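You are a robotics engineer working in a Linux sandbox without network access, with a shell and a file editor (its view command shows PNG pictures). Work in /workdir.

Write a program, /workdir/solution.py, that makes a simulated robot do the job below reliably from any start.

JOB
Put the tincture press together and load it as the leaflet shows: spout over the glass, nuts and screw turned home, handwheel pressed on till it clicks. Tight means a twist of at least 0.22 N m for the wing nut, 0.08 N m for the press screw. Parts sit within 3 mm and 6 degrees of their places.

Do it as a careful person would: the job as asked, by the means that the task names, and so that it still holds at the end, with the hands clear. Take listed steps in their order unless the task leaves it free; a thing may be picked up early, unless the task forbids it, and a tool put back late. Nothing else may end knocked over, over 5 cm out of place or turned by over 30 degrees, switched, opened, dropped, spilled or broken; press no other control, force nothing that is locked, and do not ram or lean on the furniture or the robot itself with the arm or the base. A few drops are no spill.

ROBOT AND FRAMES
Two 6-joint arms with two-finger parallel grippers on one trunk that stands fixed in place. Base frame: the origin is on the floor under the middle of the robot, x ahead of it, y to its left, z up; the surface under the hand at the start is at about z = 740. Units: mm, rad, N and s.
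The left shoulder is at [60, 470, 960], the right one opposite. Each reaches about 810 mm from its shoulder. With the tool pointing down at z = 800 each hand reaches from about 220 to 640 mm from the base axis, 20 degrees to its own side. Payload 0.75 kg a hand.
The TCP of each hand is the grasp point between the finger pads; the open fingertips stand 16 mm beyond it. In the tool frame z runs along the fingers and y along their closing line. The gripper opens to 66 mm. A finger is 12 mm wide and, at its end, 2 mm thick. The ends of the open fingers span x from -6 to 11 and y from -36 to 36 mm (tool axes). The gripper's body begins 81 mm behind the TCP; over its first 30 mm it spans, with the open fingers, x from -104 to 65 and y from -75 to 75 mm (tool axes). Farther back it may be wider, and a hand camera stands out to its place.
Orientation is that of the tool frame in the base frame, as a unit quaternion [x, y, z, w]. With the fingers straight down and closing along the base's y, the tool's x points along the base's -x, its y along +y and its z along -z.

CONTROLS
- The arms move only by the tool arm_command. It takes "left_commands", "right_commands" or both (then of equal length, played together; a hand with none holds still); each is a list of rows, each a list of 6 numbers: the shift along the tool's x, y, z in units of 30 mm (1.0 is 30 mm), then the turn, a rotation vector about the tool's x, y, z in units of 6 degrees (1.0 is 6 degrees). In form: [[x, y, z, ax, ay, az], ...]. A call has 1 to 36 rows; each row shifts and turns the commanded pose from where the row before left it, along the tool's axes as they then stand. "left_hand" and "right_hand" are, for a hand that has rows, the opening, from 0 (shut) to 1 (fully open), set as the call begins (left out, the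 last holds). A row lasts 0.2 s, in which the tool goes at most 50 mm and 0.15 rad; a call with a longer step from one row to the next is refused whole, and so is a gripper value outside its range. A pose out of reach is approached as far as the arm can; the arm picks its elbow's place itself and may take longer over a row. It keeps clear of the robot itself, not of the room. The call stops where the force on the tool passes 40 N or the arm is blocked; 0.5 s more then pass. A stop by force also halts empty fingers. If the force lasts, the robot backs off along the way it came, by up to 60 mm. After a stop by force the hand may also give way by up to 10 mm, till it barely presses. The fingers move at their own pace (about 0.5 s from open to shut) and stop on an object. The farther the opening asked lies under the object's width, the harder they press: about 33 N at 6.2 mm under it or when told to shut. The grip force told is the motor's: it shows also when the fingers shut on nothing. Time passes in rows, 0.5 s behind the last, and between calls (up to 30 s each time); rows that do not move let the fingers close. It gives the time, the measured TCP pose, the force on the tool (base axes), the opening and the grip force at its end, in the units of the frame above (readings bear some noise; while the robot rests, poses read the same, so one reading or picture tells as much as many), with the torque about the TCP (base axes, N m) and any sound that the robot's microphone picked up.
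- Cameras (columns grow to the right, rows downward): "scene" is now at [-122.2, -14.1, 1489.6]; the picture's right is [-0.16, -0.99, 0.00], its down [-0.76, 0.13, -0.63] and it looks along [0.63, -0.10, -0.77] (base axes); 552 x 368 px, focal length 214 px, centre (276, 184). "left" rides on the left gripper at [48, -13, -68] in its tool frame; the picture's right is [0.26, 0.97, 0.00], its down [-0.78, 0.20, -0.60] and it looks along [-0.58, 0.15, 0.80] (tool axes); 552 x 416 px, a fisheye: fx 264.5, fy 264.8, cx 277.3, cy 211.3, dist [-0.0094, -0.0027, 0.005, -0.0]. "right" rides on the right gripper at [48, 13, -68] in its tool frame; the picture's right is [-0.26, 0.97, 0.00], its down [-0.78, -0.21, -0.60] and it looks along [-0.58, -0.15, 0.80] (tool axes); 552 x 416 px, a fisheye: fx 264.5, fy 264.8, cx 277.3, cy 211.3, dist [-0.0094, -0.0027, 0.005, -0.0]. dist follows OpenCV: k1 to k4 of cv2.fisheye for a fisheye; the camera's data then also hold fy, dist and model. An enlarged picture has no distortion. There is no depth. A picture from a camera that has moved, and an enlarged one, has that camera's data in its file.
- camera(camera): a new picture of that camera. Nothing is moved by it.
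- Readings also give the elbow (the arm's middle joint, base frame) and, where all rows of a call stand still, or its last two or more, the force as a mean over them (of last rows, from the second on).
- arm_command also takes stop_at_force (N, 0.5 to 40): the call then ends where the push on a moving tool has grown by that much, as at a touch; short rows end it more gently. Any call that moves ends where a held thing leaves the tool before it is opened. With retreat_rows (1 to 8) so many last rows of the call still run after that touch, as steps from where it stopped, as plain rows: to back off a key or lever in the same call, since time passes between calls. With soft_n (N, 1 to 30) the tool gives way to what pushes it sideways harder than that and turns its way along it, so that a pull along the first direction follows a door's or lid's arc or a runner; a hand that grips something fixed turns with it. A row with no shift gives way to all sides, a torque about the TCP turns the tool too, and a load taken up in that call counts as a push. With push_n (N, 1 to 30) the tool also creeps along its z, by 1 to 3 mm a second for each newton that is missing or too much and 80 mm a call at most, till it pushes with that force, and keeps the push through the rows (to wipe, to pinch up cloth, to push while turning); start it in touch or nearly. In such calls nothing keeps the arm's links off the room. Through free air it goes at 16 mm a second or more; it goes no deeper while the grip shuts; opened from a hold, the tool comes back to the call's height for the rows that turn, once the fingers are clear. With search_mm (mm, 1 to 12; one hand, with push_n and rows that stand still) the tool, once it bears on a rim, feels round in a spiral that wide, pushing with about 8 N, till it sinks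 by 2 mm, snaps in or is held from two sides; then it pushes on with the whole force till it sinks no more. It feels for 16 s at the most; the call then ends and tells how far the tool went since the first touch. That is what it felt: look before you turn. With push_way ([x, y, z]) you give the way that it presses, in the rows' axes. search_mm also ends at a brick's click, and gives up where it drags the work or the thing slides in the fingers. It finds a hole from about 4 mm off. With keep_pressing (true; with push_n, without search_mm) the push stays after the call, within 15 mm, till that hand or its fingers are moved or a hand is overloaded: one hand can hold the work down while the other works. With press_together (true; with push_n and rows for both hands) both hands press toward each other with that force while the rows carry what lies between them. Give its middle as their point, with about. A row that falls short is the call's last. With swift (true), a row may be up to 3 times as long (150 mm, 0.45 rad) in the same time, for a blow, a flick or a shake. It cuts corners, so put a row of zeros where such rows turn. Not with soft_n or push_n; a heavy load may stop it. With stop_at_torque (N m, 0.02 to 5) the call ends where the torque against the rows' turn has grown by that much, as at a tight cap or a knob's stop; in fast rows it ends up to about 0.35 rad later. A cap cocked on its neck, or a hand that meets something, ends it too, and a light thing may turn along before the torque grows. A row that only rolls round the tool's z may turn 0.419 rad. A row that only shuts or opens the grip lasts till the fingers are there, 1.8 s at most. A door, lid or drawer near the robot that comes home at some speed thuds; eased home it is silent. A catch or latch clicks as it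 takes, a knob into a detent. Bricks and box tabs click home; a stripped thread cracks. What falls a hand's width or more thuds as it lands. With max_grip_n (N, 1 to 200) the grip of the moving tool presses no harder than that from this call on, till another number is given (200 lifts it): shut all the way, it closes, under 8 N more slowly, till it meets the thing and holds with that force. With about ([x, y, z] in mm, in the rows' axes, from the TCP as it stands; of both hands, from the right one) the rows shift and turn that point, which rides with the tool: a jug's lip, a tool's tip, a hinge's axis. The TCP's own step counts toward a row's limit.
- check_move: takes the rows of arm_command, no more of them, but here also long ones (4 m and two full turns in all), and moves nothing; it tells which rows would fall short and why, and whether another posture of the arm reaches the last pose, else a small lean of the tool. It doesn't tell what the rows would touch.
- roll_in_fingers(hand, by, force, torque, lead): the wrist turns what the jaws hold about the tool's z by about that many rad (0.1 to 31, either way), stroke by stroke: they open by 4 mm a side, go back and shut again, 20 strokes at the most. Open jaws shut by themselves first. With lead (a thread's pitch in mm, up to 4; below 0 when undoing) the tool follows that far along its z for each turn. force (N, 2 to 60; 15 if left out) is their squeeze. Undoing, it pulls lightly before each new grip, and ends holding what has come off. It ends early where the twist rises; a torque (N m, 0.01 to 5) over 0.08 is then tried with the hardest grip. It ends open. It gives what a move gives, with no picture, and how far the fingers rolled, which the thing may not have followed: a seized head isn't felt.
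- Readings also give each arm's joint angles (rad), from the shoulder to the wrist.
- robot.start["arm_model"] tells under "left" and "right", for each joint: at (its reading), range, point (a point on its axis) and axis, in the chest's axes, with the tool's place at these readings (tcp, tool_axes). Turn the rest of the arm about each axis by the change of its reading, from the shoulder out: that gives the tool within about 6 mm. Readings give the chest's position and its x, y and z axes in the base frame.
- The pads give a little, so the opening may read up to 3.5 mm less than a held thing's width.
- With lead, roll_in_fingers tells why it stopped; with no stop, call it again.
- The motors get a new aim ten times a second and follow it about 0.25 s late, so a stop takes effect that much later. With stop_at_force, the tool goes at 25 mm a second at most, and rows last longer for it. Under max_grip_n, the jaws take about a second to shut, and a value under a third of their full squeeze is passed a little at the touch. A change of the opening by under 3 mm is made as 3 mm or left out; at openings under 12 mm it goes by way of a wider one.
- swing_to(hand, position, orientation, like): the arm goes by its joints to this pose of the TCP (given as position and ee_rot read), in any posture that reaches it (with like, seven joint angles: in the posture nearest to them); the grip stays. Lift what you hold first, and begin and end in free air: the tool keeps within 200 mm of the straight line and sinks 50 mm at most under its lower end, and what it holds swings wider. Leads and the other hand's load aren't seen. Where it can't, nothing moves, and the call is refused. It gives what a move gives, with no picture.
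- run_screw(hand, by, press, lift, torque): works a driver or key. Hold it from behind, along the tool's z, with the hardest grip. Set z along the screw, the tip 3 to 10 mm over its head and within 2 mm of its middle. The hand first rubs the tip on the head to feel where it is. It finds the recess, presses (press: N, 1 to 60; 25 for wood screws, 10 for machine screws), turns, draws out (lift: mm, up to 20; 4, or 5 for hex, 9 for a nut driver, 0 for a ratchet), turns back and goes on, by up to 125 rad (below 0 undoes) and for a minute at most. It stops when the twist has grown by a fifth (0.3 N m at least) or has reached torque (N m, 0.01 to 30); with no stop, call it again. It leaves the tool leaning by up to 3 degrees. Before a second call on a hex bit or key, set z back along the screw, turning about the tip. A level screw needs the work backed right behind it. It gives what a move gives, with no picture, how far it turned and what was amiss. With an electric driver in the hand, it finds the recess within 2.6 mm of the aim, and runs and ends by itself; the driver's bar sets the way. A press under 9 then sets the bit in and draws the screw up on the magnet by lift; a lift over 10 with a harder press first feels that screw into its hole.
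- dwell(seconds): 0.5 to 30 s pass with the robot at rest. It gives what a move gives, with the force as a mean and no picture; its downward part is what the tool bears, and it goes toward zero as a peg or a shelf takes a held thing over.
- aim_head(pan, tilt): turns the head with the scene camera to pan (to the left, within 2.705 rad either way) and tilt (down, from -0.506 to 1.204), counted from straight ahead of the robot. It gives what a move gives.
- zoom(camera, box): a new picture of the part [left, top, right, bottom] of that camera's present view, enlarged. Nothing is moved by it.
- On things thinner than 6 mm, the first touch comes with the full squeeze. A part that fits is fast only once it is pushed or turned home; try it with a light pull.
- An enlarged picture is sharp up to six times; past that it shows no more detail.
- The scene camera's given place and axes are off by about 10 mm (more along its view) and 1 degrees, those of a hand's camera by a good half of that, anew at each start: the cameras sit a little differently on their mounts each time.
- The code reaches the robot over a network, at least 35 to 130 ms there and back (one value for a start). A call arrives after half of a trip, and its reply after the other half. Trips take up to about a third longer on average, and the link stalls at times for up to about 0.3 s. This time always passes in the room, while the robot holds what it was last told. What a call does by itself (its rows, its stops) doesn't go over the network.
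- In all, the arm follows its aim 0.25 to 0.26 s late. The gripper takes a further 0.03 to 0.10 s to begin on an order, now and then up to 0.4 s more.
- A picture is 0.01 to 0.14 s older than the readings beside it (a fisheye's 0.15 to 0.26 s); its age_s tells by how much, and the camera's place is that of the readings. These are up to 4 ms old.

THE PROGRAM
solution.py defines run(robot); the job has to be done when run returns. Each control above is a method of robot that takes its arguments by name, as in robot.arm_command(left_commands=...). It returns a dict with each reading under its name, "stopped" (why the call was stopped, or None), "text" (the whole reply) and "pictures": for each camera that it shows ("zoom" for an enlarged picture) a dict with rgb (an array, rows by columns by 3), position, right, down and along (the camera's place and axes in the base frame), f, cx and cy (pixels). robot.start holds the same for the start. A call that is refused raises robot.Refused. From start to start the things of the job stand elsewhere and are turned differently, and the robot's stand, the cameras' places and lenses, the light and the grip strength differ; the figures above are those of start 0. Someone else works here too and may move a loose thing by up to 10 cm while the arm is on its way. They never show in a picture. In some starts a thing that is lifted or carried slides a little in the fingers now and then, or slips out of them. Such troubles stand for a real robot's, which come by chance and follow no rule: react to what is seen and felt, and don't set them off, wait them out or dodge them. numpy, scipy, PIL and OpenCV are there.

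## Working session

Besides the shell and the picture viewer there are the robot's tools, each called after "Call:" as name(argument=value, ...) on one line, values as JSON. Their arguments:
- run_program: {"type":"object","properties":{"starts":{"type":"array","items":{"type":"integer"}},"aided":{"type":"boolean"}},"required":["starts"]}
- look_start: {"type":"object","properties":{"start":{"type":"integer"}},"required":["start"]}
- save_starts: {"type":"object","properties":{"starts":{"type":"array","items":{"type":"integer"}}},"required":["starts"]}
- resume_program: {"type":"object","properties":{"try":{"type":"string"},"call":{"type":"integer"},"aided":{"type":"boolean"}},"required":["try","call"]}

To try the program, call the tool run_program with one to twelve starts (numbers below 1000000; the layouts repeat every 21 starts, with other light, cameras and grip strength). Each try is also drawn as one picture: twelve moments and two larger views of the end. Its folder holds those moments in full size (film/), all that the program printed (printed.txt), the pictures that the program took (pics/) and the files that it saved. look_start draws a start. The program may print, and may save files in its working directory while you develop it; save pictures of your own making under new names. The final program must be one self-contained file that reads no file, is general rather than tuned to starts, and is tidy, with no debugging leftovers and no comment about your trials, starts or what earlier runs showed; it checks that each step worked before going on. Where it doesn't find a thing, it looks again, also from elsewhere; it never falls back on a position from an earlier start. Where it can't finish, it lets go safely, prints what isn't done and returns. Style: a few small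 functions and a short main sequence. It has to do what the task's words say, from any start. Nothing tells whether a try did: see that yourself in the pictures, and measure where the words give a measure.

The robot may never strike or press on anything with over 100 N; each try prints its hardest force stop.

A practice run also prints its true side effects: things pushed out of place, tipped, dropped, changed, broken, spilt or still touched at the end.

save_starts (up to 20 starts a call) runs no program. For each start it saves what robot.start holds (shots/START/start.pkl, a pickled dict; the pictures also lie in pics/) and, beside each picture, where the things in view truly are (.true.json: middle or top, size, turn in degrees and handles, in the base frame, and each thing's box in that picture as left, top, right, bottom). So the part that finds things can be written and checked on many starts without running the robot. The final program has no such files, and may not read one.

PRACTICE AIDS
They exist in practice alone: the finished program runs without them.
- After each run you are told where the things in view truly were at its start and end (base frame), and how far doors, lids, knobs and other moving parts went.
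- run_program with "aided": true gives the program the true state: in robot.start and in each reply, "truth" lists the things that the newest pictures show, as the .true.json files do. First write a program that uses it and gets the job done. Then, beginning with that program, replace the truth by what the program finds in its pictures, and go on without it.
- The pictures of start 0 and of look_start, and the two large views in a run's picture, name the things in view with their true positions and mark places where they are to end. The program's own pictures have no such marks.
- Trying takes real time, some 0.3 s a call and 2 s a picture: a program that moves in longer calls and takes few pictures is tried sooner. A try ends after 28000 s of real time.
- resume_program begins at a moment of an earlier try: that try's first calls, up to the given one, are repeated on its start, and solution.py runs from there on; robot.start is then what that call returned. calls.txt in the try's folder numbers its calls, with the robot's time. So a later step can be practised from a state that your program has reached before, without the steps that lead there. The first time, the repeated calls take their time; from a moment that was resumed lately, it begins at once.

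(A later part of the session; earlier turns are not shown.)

```bash
cd /workdir; cat > solution.py <<'EOF'
import numpy as np
def run(robot):
    r = robot.zoom(camera="left", box=[260, 260, 460, 410])
    print(r["text"])
    print({k:v for k,v in r["pictures"]["zoom"].items() if k!='rgb'}, r["pictures"]["zoom"]["rgb"].shape)
    r = robot.zoom(camera="scene", box=[80, 85, 200, 165])
    print(r["text"])
    print({k:v for k,v in r["pictures"]["zoom"].items() if k!='rgb'}, r["pictures"]["zoom"]["rgb"].shape)
    r = robot.zoom(camera="scene", box=[220, 115, 312, 185])
    r = robot.aim_head(pan=0.3, tilt=0.6)
    print(r["text"], r["pictures"].keys())
EOF
python3 - <<'EOF'
from PIL import Image
ims=[Image.open(f'/workdir/shots/{i}/pics/000_scene.png') for i in range(20)]
W,H=ims[0].size
for k in range(2):
    m=Image.new('RGB',(W*3,H*3))
    for j in range(9):
        m.paste(ims[k*9+j],((j%3)*W,(j//3)*H))
    m.save(f'/workdir/pics/m{k}.png')
EOF
```

```text
(no output)
```

Call:
run_program(starts=[0])

```text
start 0: the program ran to its end; ended at 2 s after 4 calls; force stops 0; side effects: none; picture: runs/002_start0/film.png
truly, at the start (base frame, mm): tincture press base middle [608.0, -79.0, 844.0], turned 93.0 degrees; dram glass middle [322.0, 360.0, 762.0], turned 3.0 degrees; spouted drip pan middle [405.0, 95.0, 749.0], turned 114.0 degrees; grooved drain disc middle [266.0, 125.0, 745.0], turned -76.0 degrees; perforated sleeve middle [325.0, 261.0, 772.0], turned -2.0 degrees; muslin herb bundle middle [412.0, 358.0, 760.0], turned -26.0 degrees; black press plate middle [373.0, -337.0, 757.0], turned -75.0 degrees; green crossbar middle [332.0, -155.0, 751.0], turned 94.0 degrees; wing nut middle [377.0, -9.0, 748.0], turned -178.0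 degrees; wing nut middle [438.0, -98.0, 748.0], turned -107.0 degrees; press screw middle [468.0, -268.0, 803.0], turned -73.0 degrees; red handwheel middle [234.0, -338.0, 750.0], turned -23.0 degrees; press screw holder middle [468.0, -268.0, 760.0], turned -73.0 degrees
truly, at the end (base frame, mm): tincture press base middle [608.0, -79.0, 844.0], turned 93.0 degrees; dram glass middle [322.0, 360.0, 762.0], turned 3.0 degrees; spouted drip pan middle [405.0, 95.0, 749.0], turned 114.0 degrees; grooved drain disc middle [266.0, 125.0, 745.0], turned -76.0 degrees; perforated sleeve middle [325.0, 261.0, 772.0], turned -2.0 degrees; muslin herb bundle middle [412.0, 358.0, 760.0], turned -26.0 degrees; black press plate middle [373.0, -337.0, 757.0], turned -75.0 degrees; green crossbar middle [332.0, -155.0, 751.0], turned 94.0 degrees; wing nut middle [377.0, -9.0, 748.0], turned -178.0 degrees; wing nut middle [438.0, -98.0, 748.0], turned -107.0 degrees; press screw middle [468.0, -268.0, 803.0], turned -73.0 degrees; red handwheel middle [234.0, -338.0, 750.0], turned -23.0 degrees; press screw holder middle [468.0, -268.0, 760.0], turned -73.0 degrees
1.74 times; it has an f, cx and cy of its own
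{'position': array([ 235.6,   47.6, 1125.7]), 'right': array([-0.2498,  0.968 ,  0.0234]), 'down': array([0.7828, 0.1877, 0.5933]), 'along': array([ 0.57  ,  0.1665, -0.8046]), 'f': 459.1, 'cx': 37.4, 'cy': -46.3, 'age_s': 0.213} (552, 552, 3)
4.60 times; it has an f, cx and cy of its own
{'position': array([-122.2,  -14.1, 1489.6]), 'right': array([-0.1643, -0.9864,  0.    ]), 'down': array([-0.7631,  0.1271, -0.6337]), 'along': array([ 0.6251, -0.1041, -0.7736]), 'f': 984.2, 'cx': 901.6, 'cy': 455.4, 'age_s': 0.12} (368, 552, 3)
time: 1.5
left_position: [283.0, 61.4, 1057.6]
left_ee_rot: [0.003, 1.0, 0.011, -0.004]
left_force: [-0.3, 0.3, 0.8]
left_torque: [-0.01, 0.05, -0.04]
left_finger_gap: 66.1
left_grasp_force: 0.0
left_joint angles: [1.072, 0.407, 0.0, 1.012, -0.002, 1.745, 1.065]
left_elbow: [143.1, 318.2, 1211.9]
right_position: [356.8, -216.2, 1046.7]
right_ee_rot: [-0.002, 1.0, -0.006, -0.008]
right_force: [0.9, -0.3, 0.4]
right_torque: [-0.05, 0.1, 0.01]
right_finger_gap: 66.1
right_grasp_force: 0.0
right_joint angles: [0.707, 0.119, 0.0, 1.466, 0.002, 1.578, 0.702]
right_elbow: [132.0, -408.8, 1251.0]
chest position: [-0.0, -0.1, 960.1]
chest axes: [[1.0, 0.0, 0.0], [0.0, 1.0, 0.0], [0.0, 0.0, 1.0]]
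head pan, tilt: [0.298, 0.604] dict_keys([])
```

View /workdir/pics/m0.png

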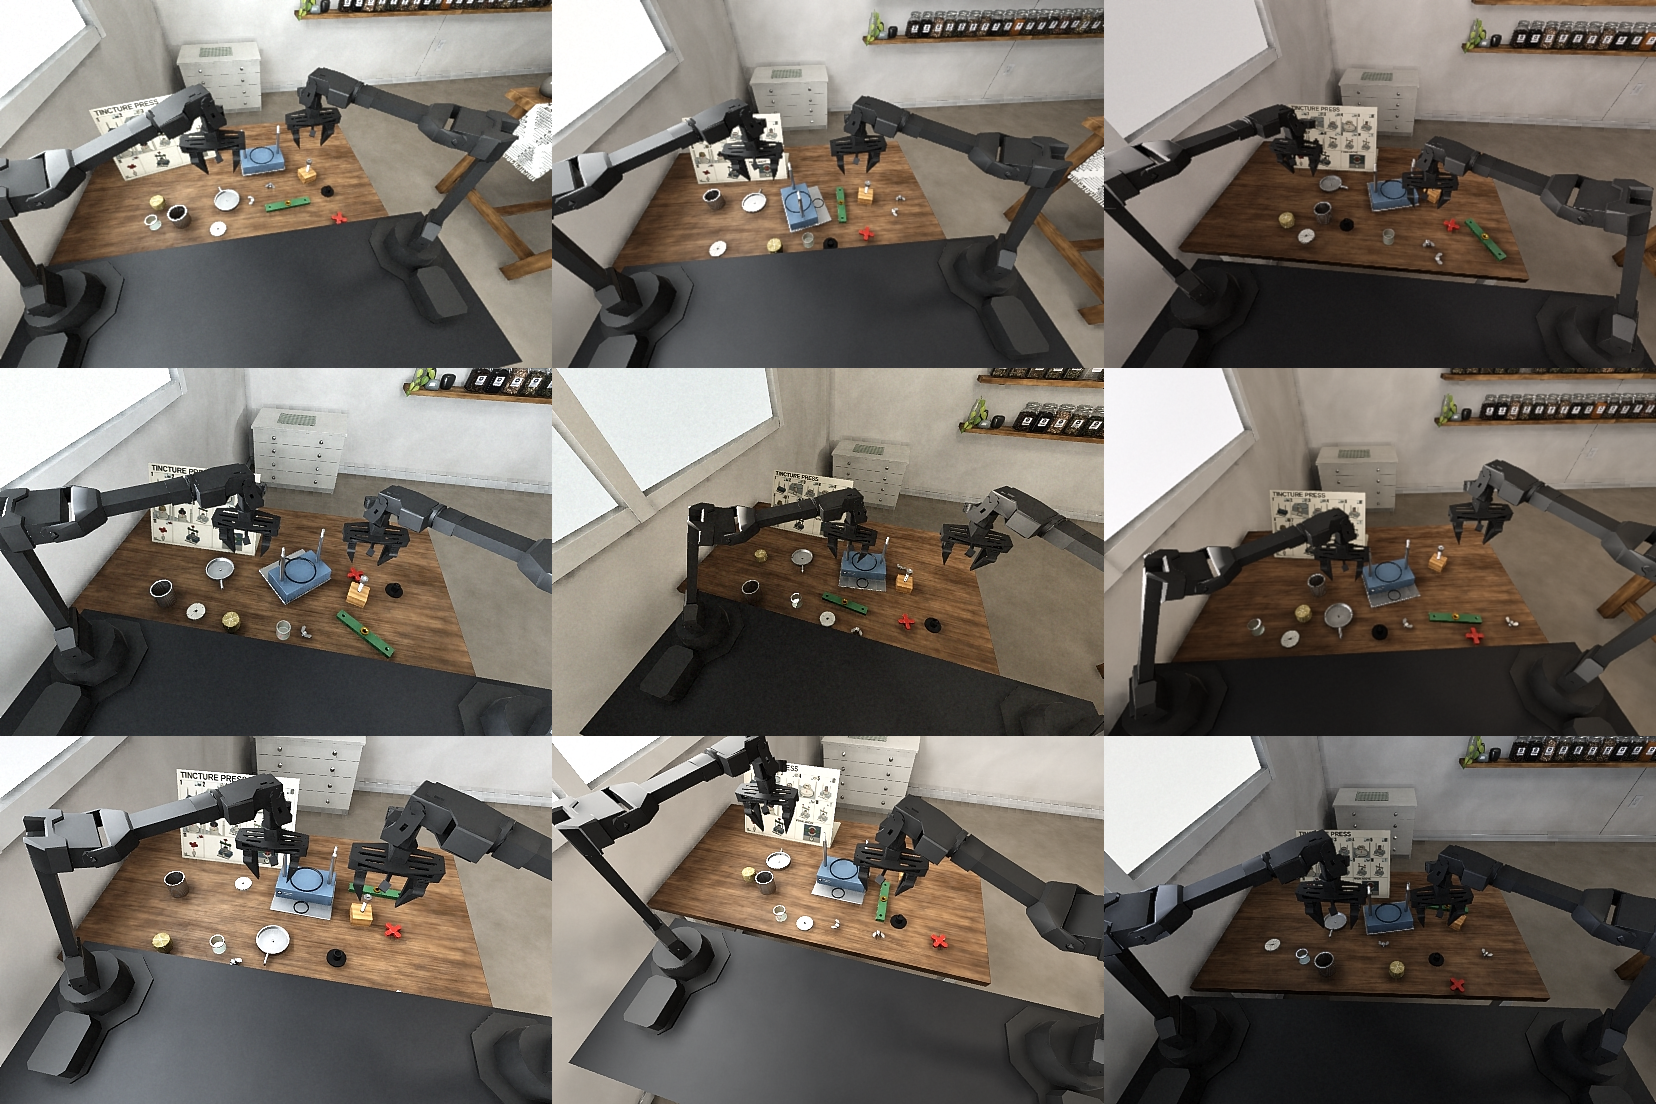

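```bash
cd /workdir; ls -R runs | head -30; cat runs/002_start0/calls.txt; cat > solution.py <<'EOF'
import numpy as np
from scipy.spatial.transform import Rotation as Rot
def down(yaw):
    return (Rot.from_euler('z', yaw)*Rot.from_quat([0,1,0,0]))
def run(robot):
    r = robot.swing_to(hand="left", position=[250,620,1000], orientation=list(down(0.0).as_quat()))
    print(r["text"])
    r = robot.swing_to(hand="right", position=[250,-620,1000], orientation=list(down(0.0).as_quat()))
    print(r["text"])
    r = robot.camera(camera="scene")
    p = r["pictures"]["scene"]
    def proj(X):
        d=np.array(X)-p["position"]; z=d@p["along"]
        return p["cx"]+p["f"]*(d@p["right"])/z, p["cy"]+p["f"]*(d@p["down"])/z
    L=[t for t in r["truth"] if 'leaflet' in t["name"]][0]
    print(L)
    l,t,rr,b=L["box"]
    robot.zoom(camera="scene", box=[l,t,rr,b])
    w=(rr-l)/2;h=(b-t)/2
    for i in range(2):
        for j in range(2):
            robot.zoom(camera="scene", box=[l+i*w,t+j*h,l+i*w+w,t+j*h+h])
    for t in r["truth"]:
        u,v=proj(t["centre"])
        if 'base' in t["name"]:
            robot.zoom(camera="scene", box=[u-46,v-30,u+46,v+31])
EOF
```

```text
runs:
002_start0

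runs/002_start0:
calls.txt
film
film.png
pics
printed.txt
solution.py

runs/002_start0/film:
00_0s.png
01_0s.png
02_0s.png
03_0s.png
04_0s.png
05_0s.png
06_2s.png
07_2s.png
08_2s.png
09_2s.png
10_2s.png
11_2s.png

runs/002_start0/pics:
000_left.json
000_left.png
000_right.json
000_right.png
1 0.1 s zoom
2 0.1 s zoom
3 0.2 s zoom
4 1.5 s aim_head
```

Call:
run_program(starts=[6], aided=true)

```text
start 6: the program crashed; ended at 5 s after 3 calls; force stops 0; side effects: none; picture: runs/003_start6/film.png
truly, at the start (base frame, mm): tincture press base middle [516.0, 40.0, 844.0], turned -93.0 degrees; dram glass middle [267.0, 266.0, 762.0], turned -172.0 degrees; spouted drip pan middle [299.0, 113.0, 749.0], turned -96.0 degrees; grooved drain disc middle [531.0, 258.0, 745.0], turned 154.0 degrees; perforated sleeve middle [465.0, 472.0, 772.0], turned 39.0 degrees; muslin herb bundle middle [244.0, 432.0, 760.0], turned 99.0 degrees; black press plate middle [293.0, -83.0, 757.0], turned 113.0 degrees; green crossbar middle [570.0, -203.0, 751.0], turned 86.0 degrees; wing nut middle [222.0, 205.0, 748.0], turned -31.0 degrees; wing nut middle [205.0, -255.0, 748.0], turned -87.0 degrees; press screw middle [452.0, -149.0, 803.0], turned -86.0 degrees; red handwheel middle [413.0, -249.0, 750.0], turned 129.0 degrees; press screw holder middle [452.0, -149.0, 760.0], turned -86.0 degrees
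truly, at the end (base frame, mm): tincture press base middle [516.0, 40.0, 844.0], turned -93.0 degrees; dram glass middle [267.0, 266.0, 762.0], turned -172.0 degrees; spouted drip pan middle [299.0, 113.0, 749.0], turned -96.0 degrees; grooved drain disc middle [531.0, 258.0, 745.0], turned 154.0 degrees; perforated sleeve middle [465.0, 472.0, 772.0], turned 39.0 degrees; muslin herb bundle middle [244.0, 432.0, 760.0], turned 99.0 degrees; black press plate middle [293.0, -83.0, 757.0], turned 113.0 degrees; green crossbar middle [570.0, -203.0, 751.0], turned 86.0 degrees; wing nut middle [222.0, 205.0, 748.0], turned -31.0 degrees; wing nut middle [205.0, -255.0, 748.0], turned -87.0 degrees; press screw middle [452.0, -149.0, 803.0], turned -86.0 degrees; red handwheel middle [413.0, -249.0, 750.0], turned 129.0 degrees
time: 2.6
left_position: [251.2, 618.6, 996.0]
left_ee_rot: [0.001, 1.0, -0.005, -0.008]
left_force: [5.7, 1.6, 2.0]
left_torque: [-0.07, 0.02, 0.08]
left_finger_gap: 65.9
left_grasp_force: 0.1
left_joint angles: [-0.658, -0.349, 0.0, 2.143, -0.003, 1.367, -0.661]
left_elbow: [22.9, 441.0, 1262.1]
right_position: [262.7, -120.6, 1067.8]
right_ee_rot: [-0.003, 1.0, -0.008, -0.005]
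right_force: [1.5, 1.1, 0.7]
right_torque: [-0.01, 0.07, 0.01]
right_finger_gap: 65.9
right_grasp_force: 0.1
right_joint angles: [1.045, 0.168, 0.0, 1.332, 0.002, 1.662, 1.04]
right_elbow: [114.0, -376.2, 1246.1]
chest position: [-0.0, -0.1, 960.0]
chest axes: [[1.0, 0.0001, 0.0], [-0.0001, 1.0, 0.0], [0.0, 0.0, 1.0]]
head pan, tilt: [0.168, 0.953]
time: 5.3
left_position: [250.9, 618.7, 995.8]
left_ee_rot: [0.002, 1.0, -0.004, -0.008]
left_force: [3.5, 1.3, 1.6]
left_torque: [-0.06, 0.08, 0.07]
left_finger_gap: 65.9
left_grasp_force: 0.0
left_joint angles: [-0.66, -0.349, 0.0, 2.145, -0.003, 1.367, -0.663]
left_elbow: [22.9, 441.0, 1262.1]
right_position: [250.7, -618.1, 996.3]
right_ee_rot: [-0.001, 1.0, 0.004, -0.007]
right_force: [5.2, -2.3, 1.7]
right_torque: [0.1, 0.02, -0.13]
right_finger_gap: 65.9
right_grasp_force: 0.1
right_joint angles: [-0.66, -0.353, 0.0, 2.147, -0.002, 1.365, -0.661]
right_elbow: [21.9, -440.9, 1262.0]
chest position: [-0.0, -0.1, 960.0]
chest axes: [[1.0, 0.0, 0.0], [0.0, 1.0, 0.0], [0.0, 0.0, 1.0]]
head pan, tilt: [0.168, 0.953]
Traceback (most recent call last):
  File "solution.py", line 15, in run
    L=[t for t in r["truth"] if 'leaflet' in t["name"]][0]
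      ~~~~~~~~~~~~~~~~~~~~~~~~~~~~~~~~~~~~~~~~~~~~~~~~~^^^
IndexError: list index out of range
```

```bash
cd /workdir; cat > solution.py <<'EOF'
import numpy as np
from scipy.spatial.transform import Rotation as Rot
def down(yaw):
    return (Rot.from_euler('z', yaw)*Rot.from_quat([0,1,0,0]))
def run(robot):
    r = robot.swing_to(hand="left", position=[250,680,1000], orientation=list(down(0.0).as_quat()))
    r = robot.swing_to(hand="right", position=[250,-680,1000], orientation=list(down(0.0).as_quat()))
    robot.aim_head(pan=0.33, tilt=0.65)
    r = robot.camera(camera="scene")
    p = r["pictures"]["scene"]
    def proj(X):
        d=np.array(X)-p["position"]; z=d@p["along"]
        return p["cx"]+p["f"]*(d@p["right"])/z, p["cy"]+p["f"]*(d@p["down"])/z
    u,v=proj([690,274,873])
    l,t,rr,b=u-66,v-48,u+66,v+48
    robot.zoom(camera="scene", box=[l,t,rr,b])
    w=(rr-l)/2;h=(b-t)/2
    for i in range(2):
        for j in range(2):
            robot.zoom(camera="scene", box=[l+i*w,t+j*h,l+i*w+w,t+j*h+h])
    for t in r["truth"]:
        u,v=proj(t["centre"])
        if 'base' in t["name"]:
            robot.zoom(camera="scene", box=[u-46,v-30,u+46,v+31])
    r = robot.swing_to(hand="left", position=[450,274,960], orientation=list((Rot.from_euler('y',-0.55)*down(0.0)).as_quat()))
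    robot.camera(camera="left")
    for i in range(3):
        for j in range(2):
            robot.zoom(camera="left", box=[110+i*110,60+j*110,110+i*110+130,60+j*110+130])
EOF
```

```text
(no output)
```

Call:
run_program(starts=[15], aided=true)

```text
start 15: the program ran to its end; ended at 9 s after 18 calls; force stops 0; side effects: none; picture: runs/004_start15/film.png
truly, at the start (base frame, mm): tincture press base middle [548.0, -68.0, 844.0], turned -87.0 degrees; dram glass middle [318.0, 252.0, 762.0], turned 33.0 degrees; spouted drip pan middle [459.0, 175.0, 749.0], turned -17.0 degrees; grooved drain disc middle [240.0, 338.0, 745.0], turned 83.0 degrees; perforated sleeve middle [391.0, -2.0, 772.0], turned 120.0 degrees; muslin herb bundle middle [364.0, 392.0, 760.0], turned 159.0 degrees; black press plate middle [279.0, 111.0, 757.0], turned 136.0 degrees; green crossbar middle [420.0, -229.0, 751.0], turned -5.0 degrees; wing nut middle [283.0, -78.0, 748.0], turned 35.0 degrees; wing nut middle [288.0, -148.0, 748.0], turned -118.0 degrees; press screw middle [416.0, -326.0, 803.0], turned -84.0 degrees; red handwheel middle [304.0, -500.0, 750.0], turned -119.0 degrees; press screw holder middle [416.0, -326.0, 760.0], turned -84.0 degrees; tincture press leaflet middle [716.0, 274.0, 873.0], turned -96.0 degrees
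truly, at the end (base frame, mm): tincture press base middle [548.0, -68.0, 844.0], turned -87.0 degrees; dram glass middle [318.0, 252.0, 762.0], turned 33.0 degrees; spouted drip pan middle [459.0, 175.0, 749.0], turned -17.0 degrees; grooved drain disc middle [240.0, 338.0, 745.0], turned 83.0 degrees; perforated sleeve middle [391.0, -2.0, 772.0], turned 120.0 degrees; muslin herb bundle middle [364.0, 392.0, 760.0], turned 159.0 degrees; black press plate middle [279.0, 111.0, 757.0], turned 136.0 degrees; green crossbar middle [420.0, -229.0, 751.0], turned -5.0 degrees; wing nut middle [283.0, -78.0, 748.0], turned 35.0 degrees; wing nut middle [288.0, -148.0, 748.0], turned -118.0 degrees; press screw middle [416.0, -326.0, 803.0], turned -84.0 degrees; red handwheel middle [304.0, -500.0, 750.0], turned -119.0 degrees; tincture press leaflet middle [716.0, 274.0, 873.0], turned -96.0 degrees
```

```bash
cd /workdir; ls runs/*15/pics; cat > mont.py <<'EOF'
import sys
from PIL import Image, ImageDraw
def mont(files, out, cols=3, scale=1.0, label=True):
    ims=[Image.open(f).convert('RGB') for f in files]
    W=max(i.size[0] for i in ims); H=max(i.size[1] for i in ims)
    W=int(W*scale);H=int(H*scale)
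    rows=(len(ims)+cols-1)//cols
    m=Image.new('RGB',(W*cols,H*rows))
    for j,im in enumerate(ims):
        im=im.resize((int(im.size[0]*scale),int(im.size[1]*scale)),Image.LANCZOS)
        if label: ImageDraw.Draw(im).text((3,3),files[j].split('/')[-1],fill=(255,255,0))
        m.paste(im,((j%cols)*W,(j//cols)*H))
    m.save(out)
if __name__=='__main__':
    mont(sys.argv[4:],sys.argv[1],int(sys.argv[2]),float(sys.argv[3]))
EOF
python3 mont.py pics/a.png 3 1 $(ls runs/*15/pics/*.png | grep -v /000_ | head -9)
```

```text
000_left.json
000_left.png
000_right.json
000_right.png
000_scene.json
000_scene.png
005_scene.json
005_scene.png
006_zoom.json
006_zoom.png
007_zoom.json
007_zoom.png
008_zoom.json
008_zoom.png
009_zoom.json
009_zoom.png
010_zoom.json
010_zoom.png
011_zoom.json
011_zoom.png
013_left.json
013_left.png
014_zoom.json
014_zoom.png
015_zoom.json
015_zoom.png
016_zoom.json
016_zoom.png
017_zoom.json
017_zoom.png
018_zoom.json
018_zoom.png
019_zoom.json
019_zoom.png
```

View /workdir/pics/a.png

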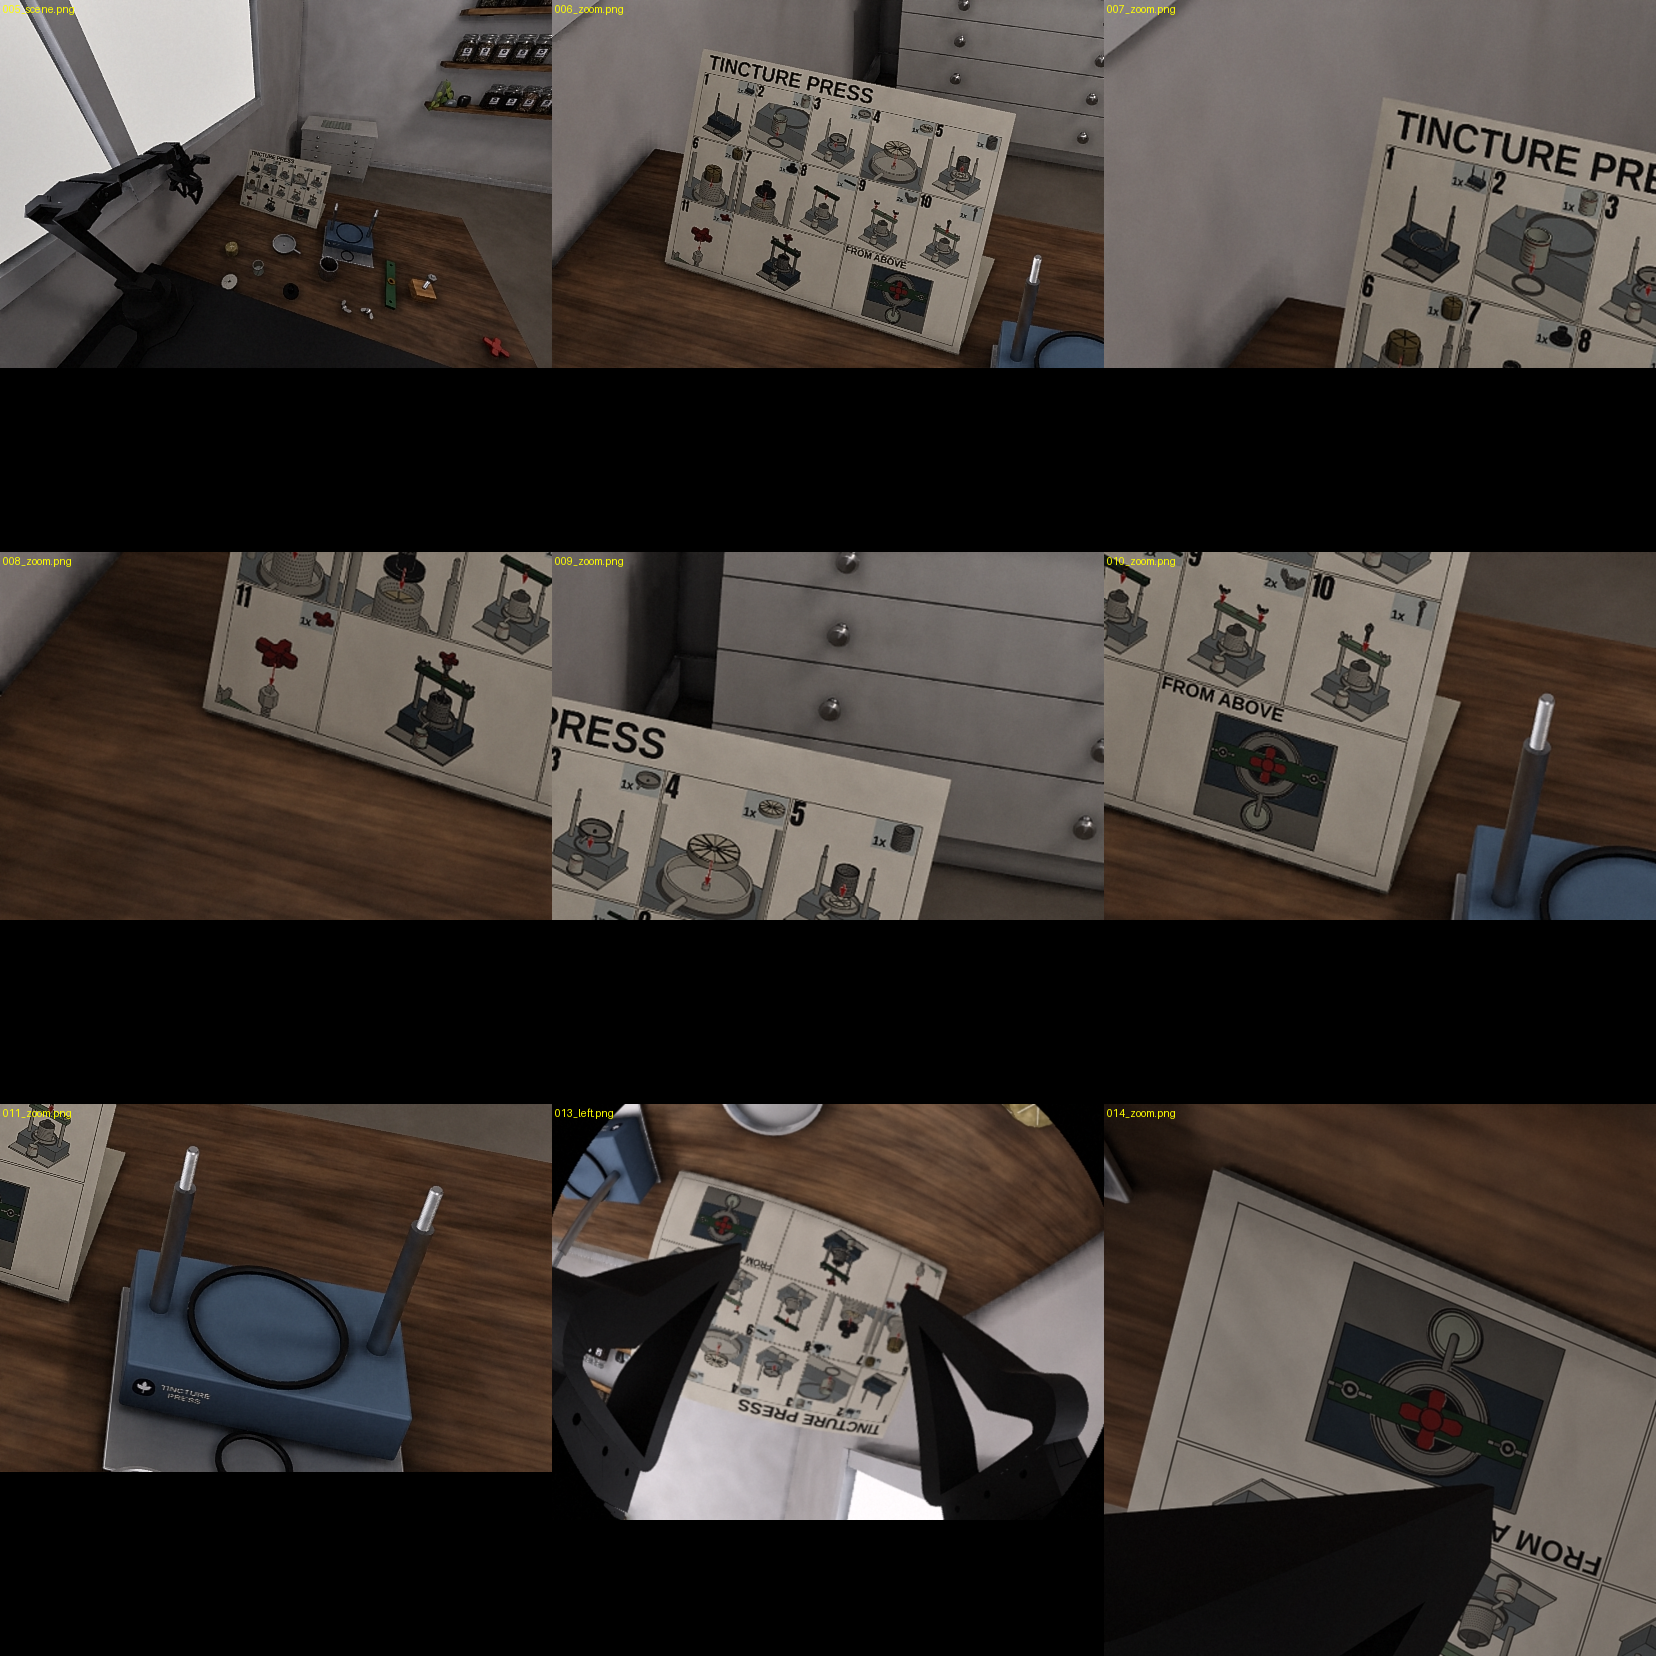

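```bash
cd /workdir; python3 - <<'EOF'
from PIL import Image
import glob
fs=sorted(glob.glob('runs/004_start15/pics/01[5-9]_zoom.png'))
m=Image.new('RGB',(552*3,552*2))
for j,f in enumerate(fs):
    im=Image.open(f).rotate(180).point(lambda v:min(255,int(v*1.6)))
    m.paste(im,((j%3)*552,(j//3)*552))
m.save('pics/a.png')
EOF
```

```text
(no output)
```

View /workdir/pics/a.png

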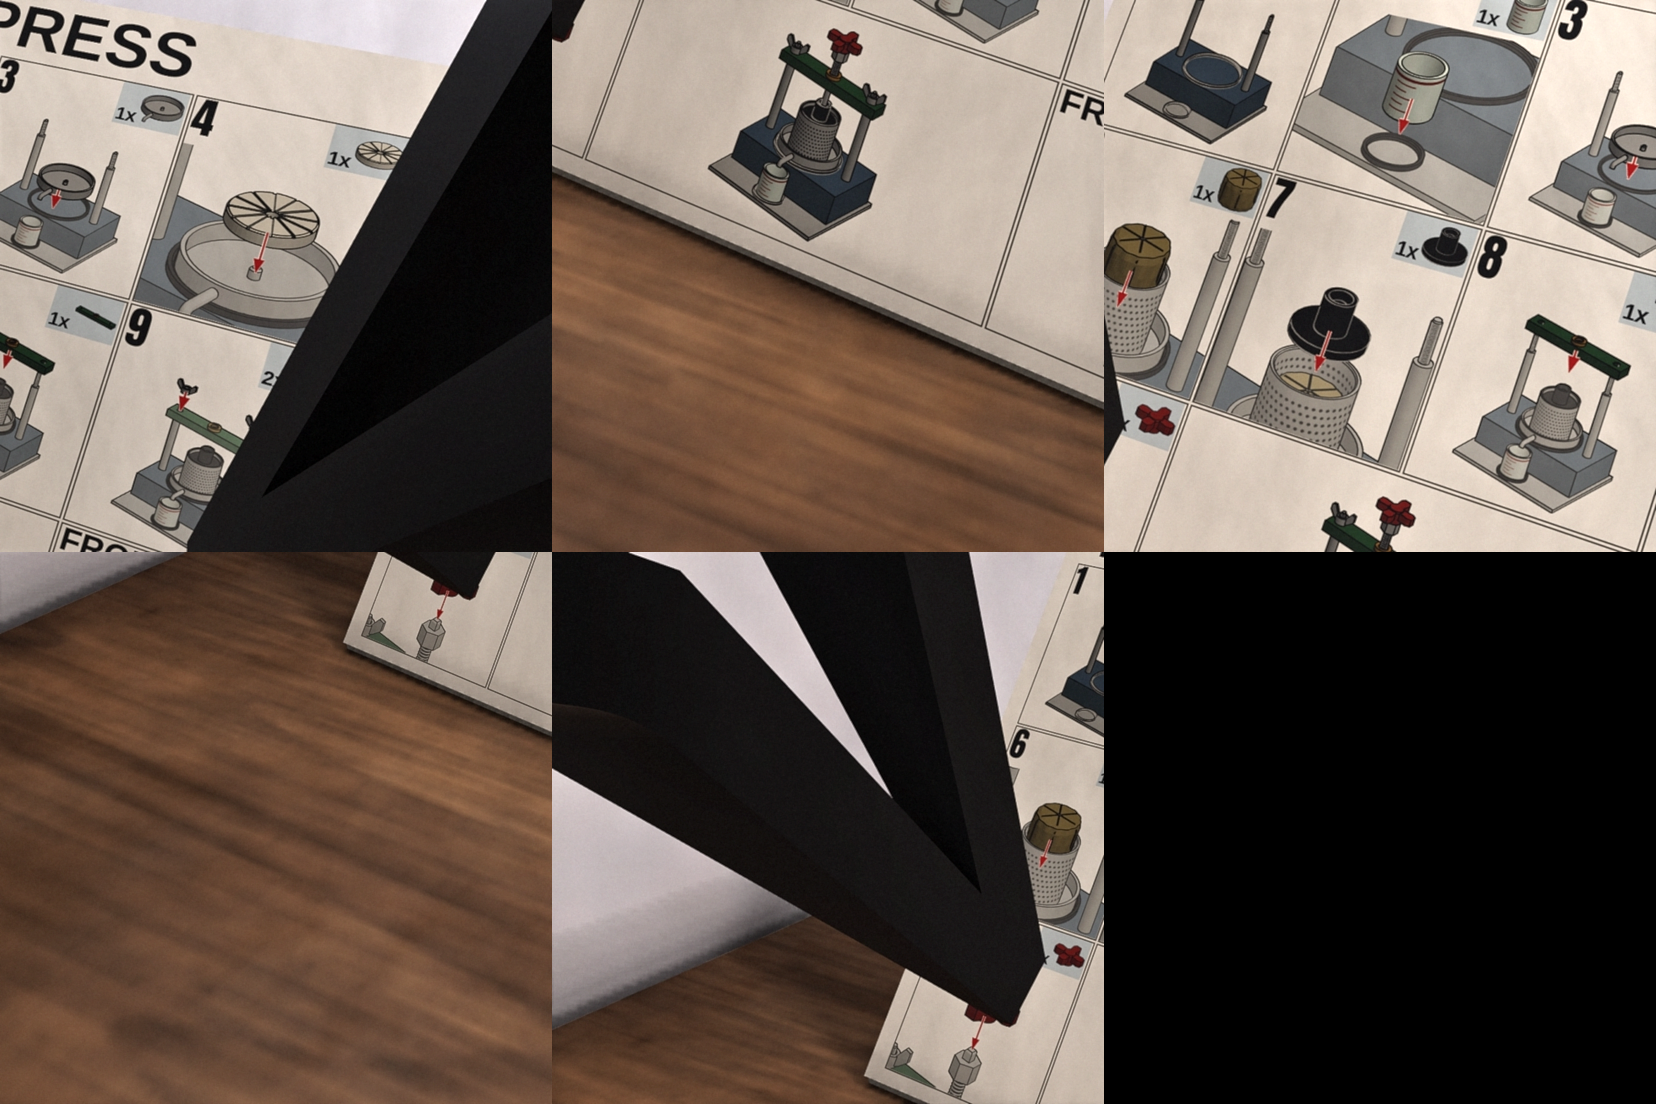

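View /workdir/runs/004_start15/film.png

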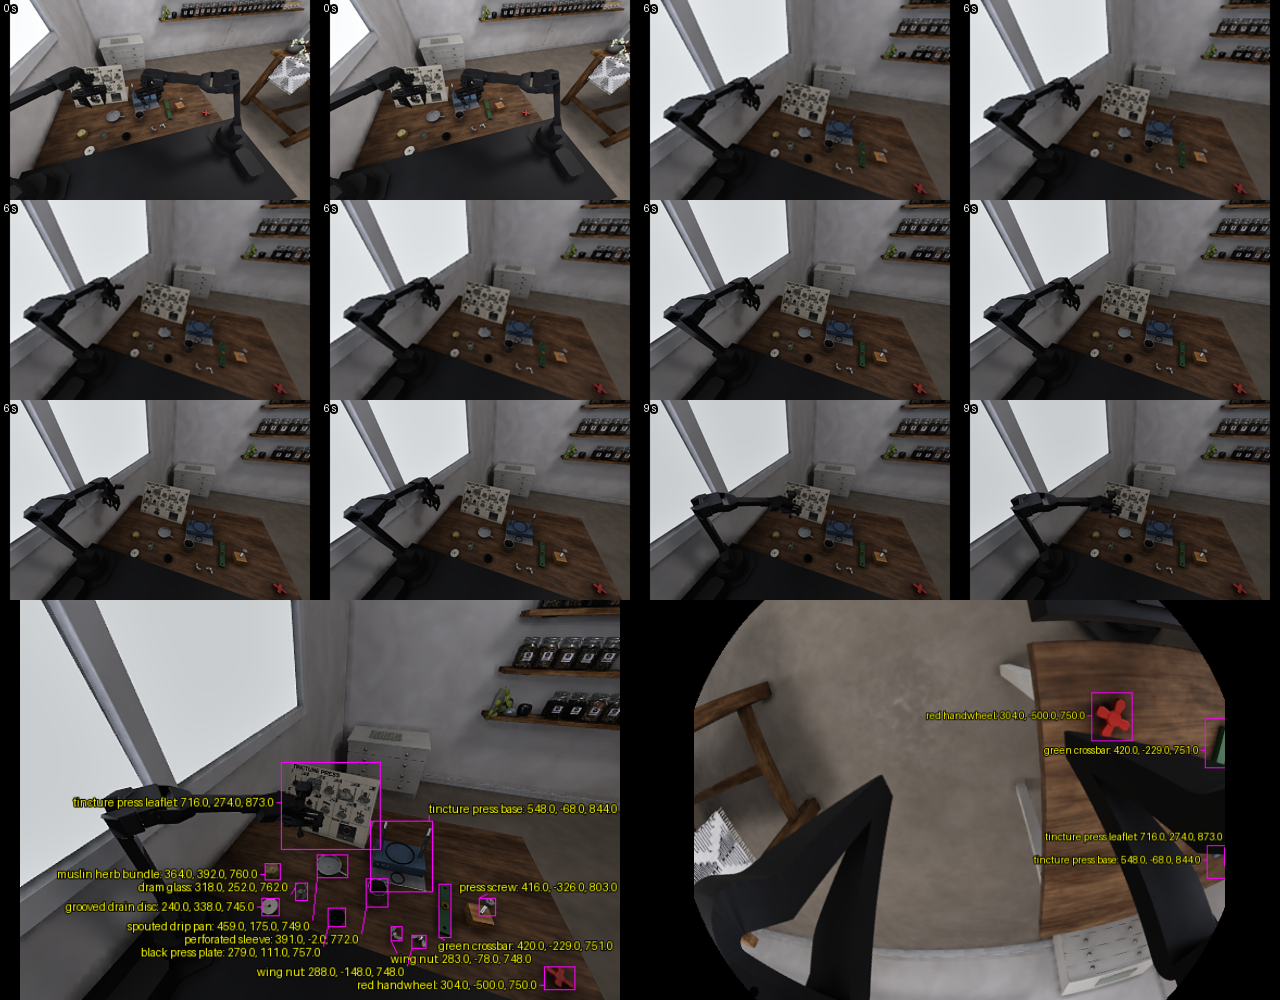

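```bash
cd /workdir; mkdir -p dev; cat > dev/lib0.py <<'EOF'
import numpy as np, pickle, os
from scipy.spatial.transform import Rotation as Rot
np.set_printoptions(precision=2, suppress=True, linewidth=200)
def down(yaw, pitch=0.0):
    return (Rot.from_euler('z', yaw)*Rot.from_euler('y', pitch)*Rot.from_quat([0,1,0,0])).as_matrix()
class Bot:
    def __init__(s, robot):
        s.r=robot; s.last=robot.start; s.log=[]
    def call(s, name, **kw):
        out=getattr(s.r,name)(**kw)
        if 'left_position' in out: s.last=out
        s.log.append((name,kw,{k:(v if k!='pictures' else {c:{a:b for a,b in p.items() if a!='rgb'} for c,p in v.items()}) for k,v in out.items()}))
        return out
    def save(s):
        pickle.dump(s.log,open('log.pkl','wb'))
    def pose(s,h):
        return np.array(s.last[h+'_position']), Rot.from_quat(s.last[h+'_ee_rot']).as_matrix()
    def rows(s,p0,R0,p1,R1,step=40,turn=0.13,n=None):
        rv=Rot.from_matrix(R0.T@R1).as_rotvec()
        n=n or max(1,int(np.ceil(max(np.linalg.norm(p1-p0)/step,np.linalg.norm(rv)/turn))))
        out=[];R=R0
        for i in range(n):
            out.append(list(R.T@(p1-p0)/n/30)+list(rv/n/np.radians(6)))
            R=R@Rot.from_rotvec(rv/n).as_matrix()
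        return out
    def go(s,h,p,R=None,step=40,turn=0.13,grip=None,still=0,**kw):
        p0,R0=s.pose(h)
        if R is None: R=R0
        rows=s.rows(p0,R0,np.array(p,float),R,step,turn)+[[0]*6]*still
        if grip is not None: kw[h+'_hand']=grip
        for i in range(0,len(rows),36):
            out=s.call('arm_command',**{h+'_commands':rows[i:i+36]},**kw)
        return out
    def swing(s,h,p,R,**kw):
        return s.call('swing_to',hand=h,position=list(map(float,p)),orientation=list(Rot.from_matrix(R).as_quat()),**kw)
    def show(s,h,tag=''):
        p,R=s.pose(h); L=s.last
        print(tag,h,'t',L['time'],'p',p,'z',R[:,2],'yaw %.1f'%np.degrees(np.arctan2(-R[0,1],R[1,1])),'F',L[h+'_force'],'T',L[h+'_torque'],'gap',L[h+'_finger_gap'],'gf',L[h+'_grasp_force'],'q',L[h+'_joint angles'],L.get('stopped'))
def project(p,X):
    d=np.array(X,float)-p['position']; c=np.stack([d@p['right'],d@p['down'],d@p['along']],-1)
    if p.get('model')=='fisheye':
        r=np.hypot(c[...,0],c[...,1]); th=np.arctan2(r,c[...,2]); k=p['dist']
        td=th*(1+k[0]*th**2+k[1]*th**4+k[2]*th**6+k[3]*th**8)
        return np.stack([p['cx']+p['f']*td*c[...,0]/r,p['cy']+p['fy']*td*c[...,1]/r],-1)
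    return np.stack([p['cx']+p['f']*c[...,0]/c[...,2],p['cy']+p['f']*c[...,1]/c[...,2]],-1)
def truth(robot):
    T={}
    for t in robot.start['truth']:
        n=t['name']
        if n in T: n+='2'
        T[n]=t
    return T
EOF
cat > dev/e1.py <<'EOF'
def run(robot):
    b=Bot(robot); T=truth(robot)
    print(robot.start['truth'])
    b.swing('left',[250,500,1000],down(0)); b.swing('right',[250,-500,1000],down(0))
    for n,t in T.items():
        if 'leaflet' in n or 'base' in n or 'holder' in n: continue
        c=np.array(t['centre']); h='left' if c[1]>0 else 'right'
        b.go(h,[c[0],c[1],1000],down(0))
        out=b.go(h,[c[0]+10,c[1],t['foot_top_z'][1]+55],down(0))
        b.show(h,n)
        if n=='dram glass': print(out['text'],out['pictures'].keys(), out.get('truth'))
        p=b.call('camera',camera=h)['pictures'][h]
        u,v=project(p,c)
        w=70 if max(t['size'][:2])<70 else 130
        if 'nut' in n: w=55
        b.call('zoom',camera=h,box=[max(0,u-w),max(0,v-w),min(552,u+w),min(416,v+w)])
        b.go(h,[c[0],c[1],1000],down(0))
    b.save()
EOF
cat dev/lib0.py dev/e1.py > solution.py
```

```text
(no output)
```

Call:
run_program(starts=[6], aided=true)

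```text
start 6: the program ran to its end; ended at 62 s after 57 calls; force stops 0; side effects: none; picture: runs/005_start6/film.png
truly, at the start (base frame, mm): tincture press base middle [516.0, 40.0, 844.0], turned -93.0 degrees; dram glass middle [267.0, 266.0, 762.0], turned -172.0 degrees; spouted drip pan middle [299.0, 113.0, 749.0], turned -96.0 degrees; grooved drain disc middle [531.0, 258.0, 745.0], turned 154.0 degrees; perforated sleeve middle [465.0, 472.0, 772.0], turned 39.0 degrees; muslin herb bundle middle [244.0, 432.0, 760.0], turned 99.0 degrees; black press plate middle [293.0, -83.0, 757.0], turned 113.0 degrees; green crossbar middle [570.0, -203.0, 751.0], turned 86.0 degrees; wing nut middle [222.0, 205.0, 748.0], turned -31.0 degrees; wing nut middle [205.0, -255.0, 748.0], turned -87.0 degrees; press screw middle [452.0, -149.0, 803.0], turned -86.0 degrees; red handwheel middle [413.0, -249.0, 750.0], turned 129.0 degrees; press screw holder middle [452.0, -149.0, 760.0], turned -86.0 degrees
truly, at the end (base frame, mm): tincture press base middle [516.0, 40.0, 844.0], turned -93.0 degrees; dram glass middle [267.0, 266.0, 762.0], turned -172.0 degrees; spouted drip pan middle [299.0, 113.0, 749.0], turned -96.0 degrees; grooved drain disc middle [531.0, 258.0, 745.0], turned 154.0 degrees; perforated sleeve middle [465.0, 472.0, 772.0], turned 39.0 degrees; muslin herb bundle middle [244.0, 432.0, 760.0], turned 99.0 degrees; black press plate middle [293.0, -83.0, 757.0], turned 113.0 degrees; green crossbar middle [570.0, -203.0, 751.0], turned 86.0 degrees; wing nut middle [222.0, 205.0, 748.0], turned -31.0 degrees; wing nut middle [205.0, -255.0, 748.0], turned -87.0 degrees; press screw middle [452.0, -149.0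, 803.0], turned -86.0 degrees; red handwheel middle [413.0, -249.0, 750.0], turned 129.0 degrees; press screw holder middle [452.0, -149.0, 760.0], turned -86.0 degrees
 'centre': [452.0, -149.0, 803.0], 'size': [22.0, 25.0, 110.0], 'yaw': -86.0, 'tilt': 0, 'foot_top_z': [748.0, 858.0]}, {'name': 'red handwheel', 'centre': [413.0, -249.0, 750.0], 'size': [58.0, 58.0, 20.0], 'yaw': 129.0, 'tilt': 0, 'foot_top_z': [740.0, 760.0]}, {'name': 'tincture press leaflet', 'centre': [724.0, 315.0, 873.0], 'size': [420.0, 193.0, 265.0], 'yaw': -89.0, 'tilt': 0, 'foot_top_z': [740.0, 1005.0]}, {'name': 'press screw holder', 'centre': [452.0, -149.0, 760.0], 'size': [60.0, 60.0, 40.0], 'yaw': -86.0, 'tilt': 0, 'foot_top_z': [740.0, 780.0]}]
spouted drip pan left t 12.1 p [312.  102.  819.5] z [ 0.01 -0.01 -1.  ] yaw 0.2 F [0.6, -1.0, 2.8] T [0.07, -0.03, 0.02] gap 65.9 gf 0.1 q [0.972, 0.511, 0.0, 1.677, -0.005, 0.942, 0.977] None
grooved drain disc left t 17.7 p [546.9 252.1 810.9] z [ 0.01 -0.01 -1.  ] yaw -0.0 F [1.6, 0.8, 2.6] T [0.02, 0.08, -0.04] gap 65.9 gf 0.1 q [0.417, 0.787, 0.0, 1.19, 0.009, 1.147, 0.414] None
perforated sleeve left t 22.8 p [477.3 471.4 870.7] z [ 0.02 -0.   -1.  ] yaw -0.3 F [1.1, 0.0, 2.1] T [-0.04, 0.06, 0.06] gap 65.9 gf 0.1 q [-0.005, 0.339, 0.0, 1.766, 0.003, 1.021, -0.016] None
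muslin herb bundle left t 27.8 p [252.4 431.  835.7] z [ 0.01  0.   -1.  ] yaw -0.2 F [0.0, -1.0, 1.9] T [0.04, 0.02, 0.04] gap 65.9 gf 0.1 q [0.206, -0.185, 0.0, 2.632, -0.009, 0.689, 0.208] None
black press plate right t 34.0 p [302.4 -76.7 836.3] z [ 0.01  0.01 -1.  ] yaw 0.1 F [1.5, 0.0, 2.5] T [-0.11, 0.0, -0.07] gap 65.9 gf 0.0 q [1.019, 0.527, 0.0, 1.581, -0.002, 1.025, 1.018] None
green crossbar right t 39.9 p [ 574.3 -200.8  816.7] z [-0.01  0.01 -1.  ] yaw 0.3 F [-2.2, -1.5, 2.1] T [0.05, 0.05, -0.09] gap 65.9 gf 0.0 q [0.478, 1.014, 0.0, 0.73, 0.01, 1.403, 0.471] None
wing nut left t 45.0 p [236.9 200.3 819.6] z [ 0.01 -0.   -1.  ] yaw -0.3 F [-0.9, -0.8, 1.5] T [0.06, 0.05, 0.07] gap 65.9 gf 0.1 q [0.995, 0.204, 0.0, 2.203, -0.01, 0.726, 0.997] None
wing nut2 right t 51.2 p [ 216.2 -251.5  819.2] z [ 0.01  0.01 -1.  ] yaw 0.2 F [-0.4, 1.6, 1.9] T [-0.06, -0.02, -0.02] gap 65.9 gf 0.1 q [0.955, 0.073, 0.0, 2.403, -0.009, 0.654, 0.956] None
press screw right t 56.2 p [ 463.5 -143.5  920.1] z [ 0.01  0.01 -1.  ] yaw 0.0 F [0.3, 0.5, 1.9] T [-0.02, 0.05, -0.07] gap 65.9 gf 0.1 q [0.679, 0.613, 0.0, 1.129, 0.007, 1.389, 0.677] None
red handwheel right t 60.4 p [ 424.4 -246.7  826.3] z [ 0.02  0.01 -1.  ] yaw 0.2 F [-0.1, 1.8, 1.9] T [0.0, 0.12, 0.0] gap 65.9 gf 0.0 q [0.55, 0.442, 0.0, 1.772, 0.002, 0.902, 0.543] None
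```

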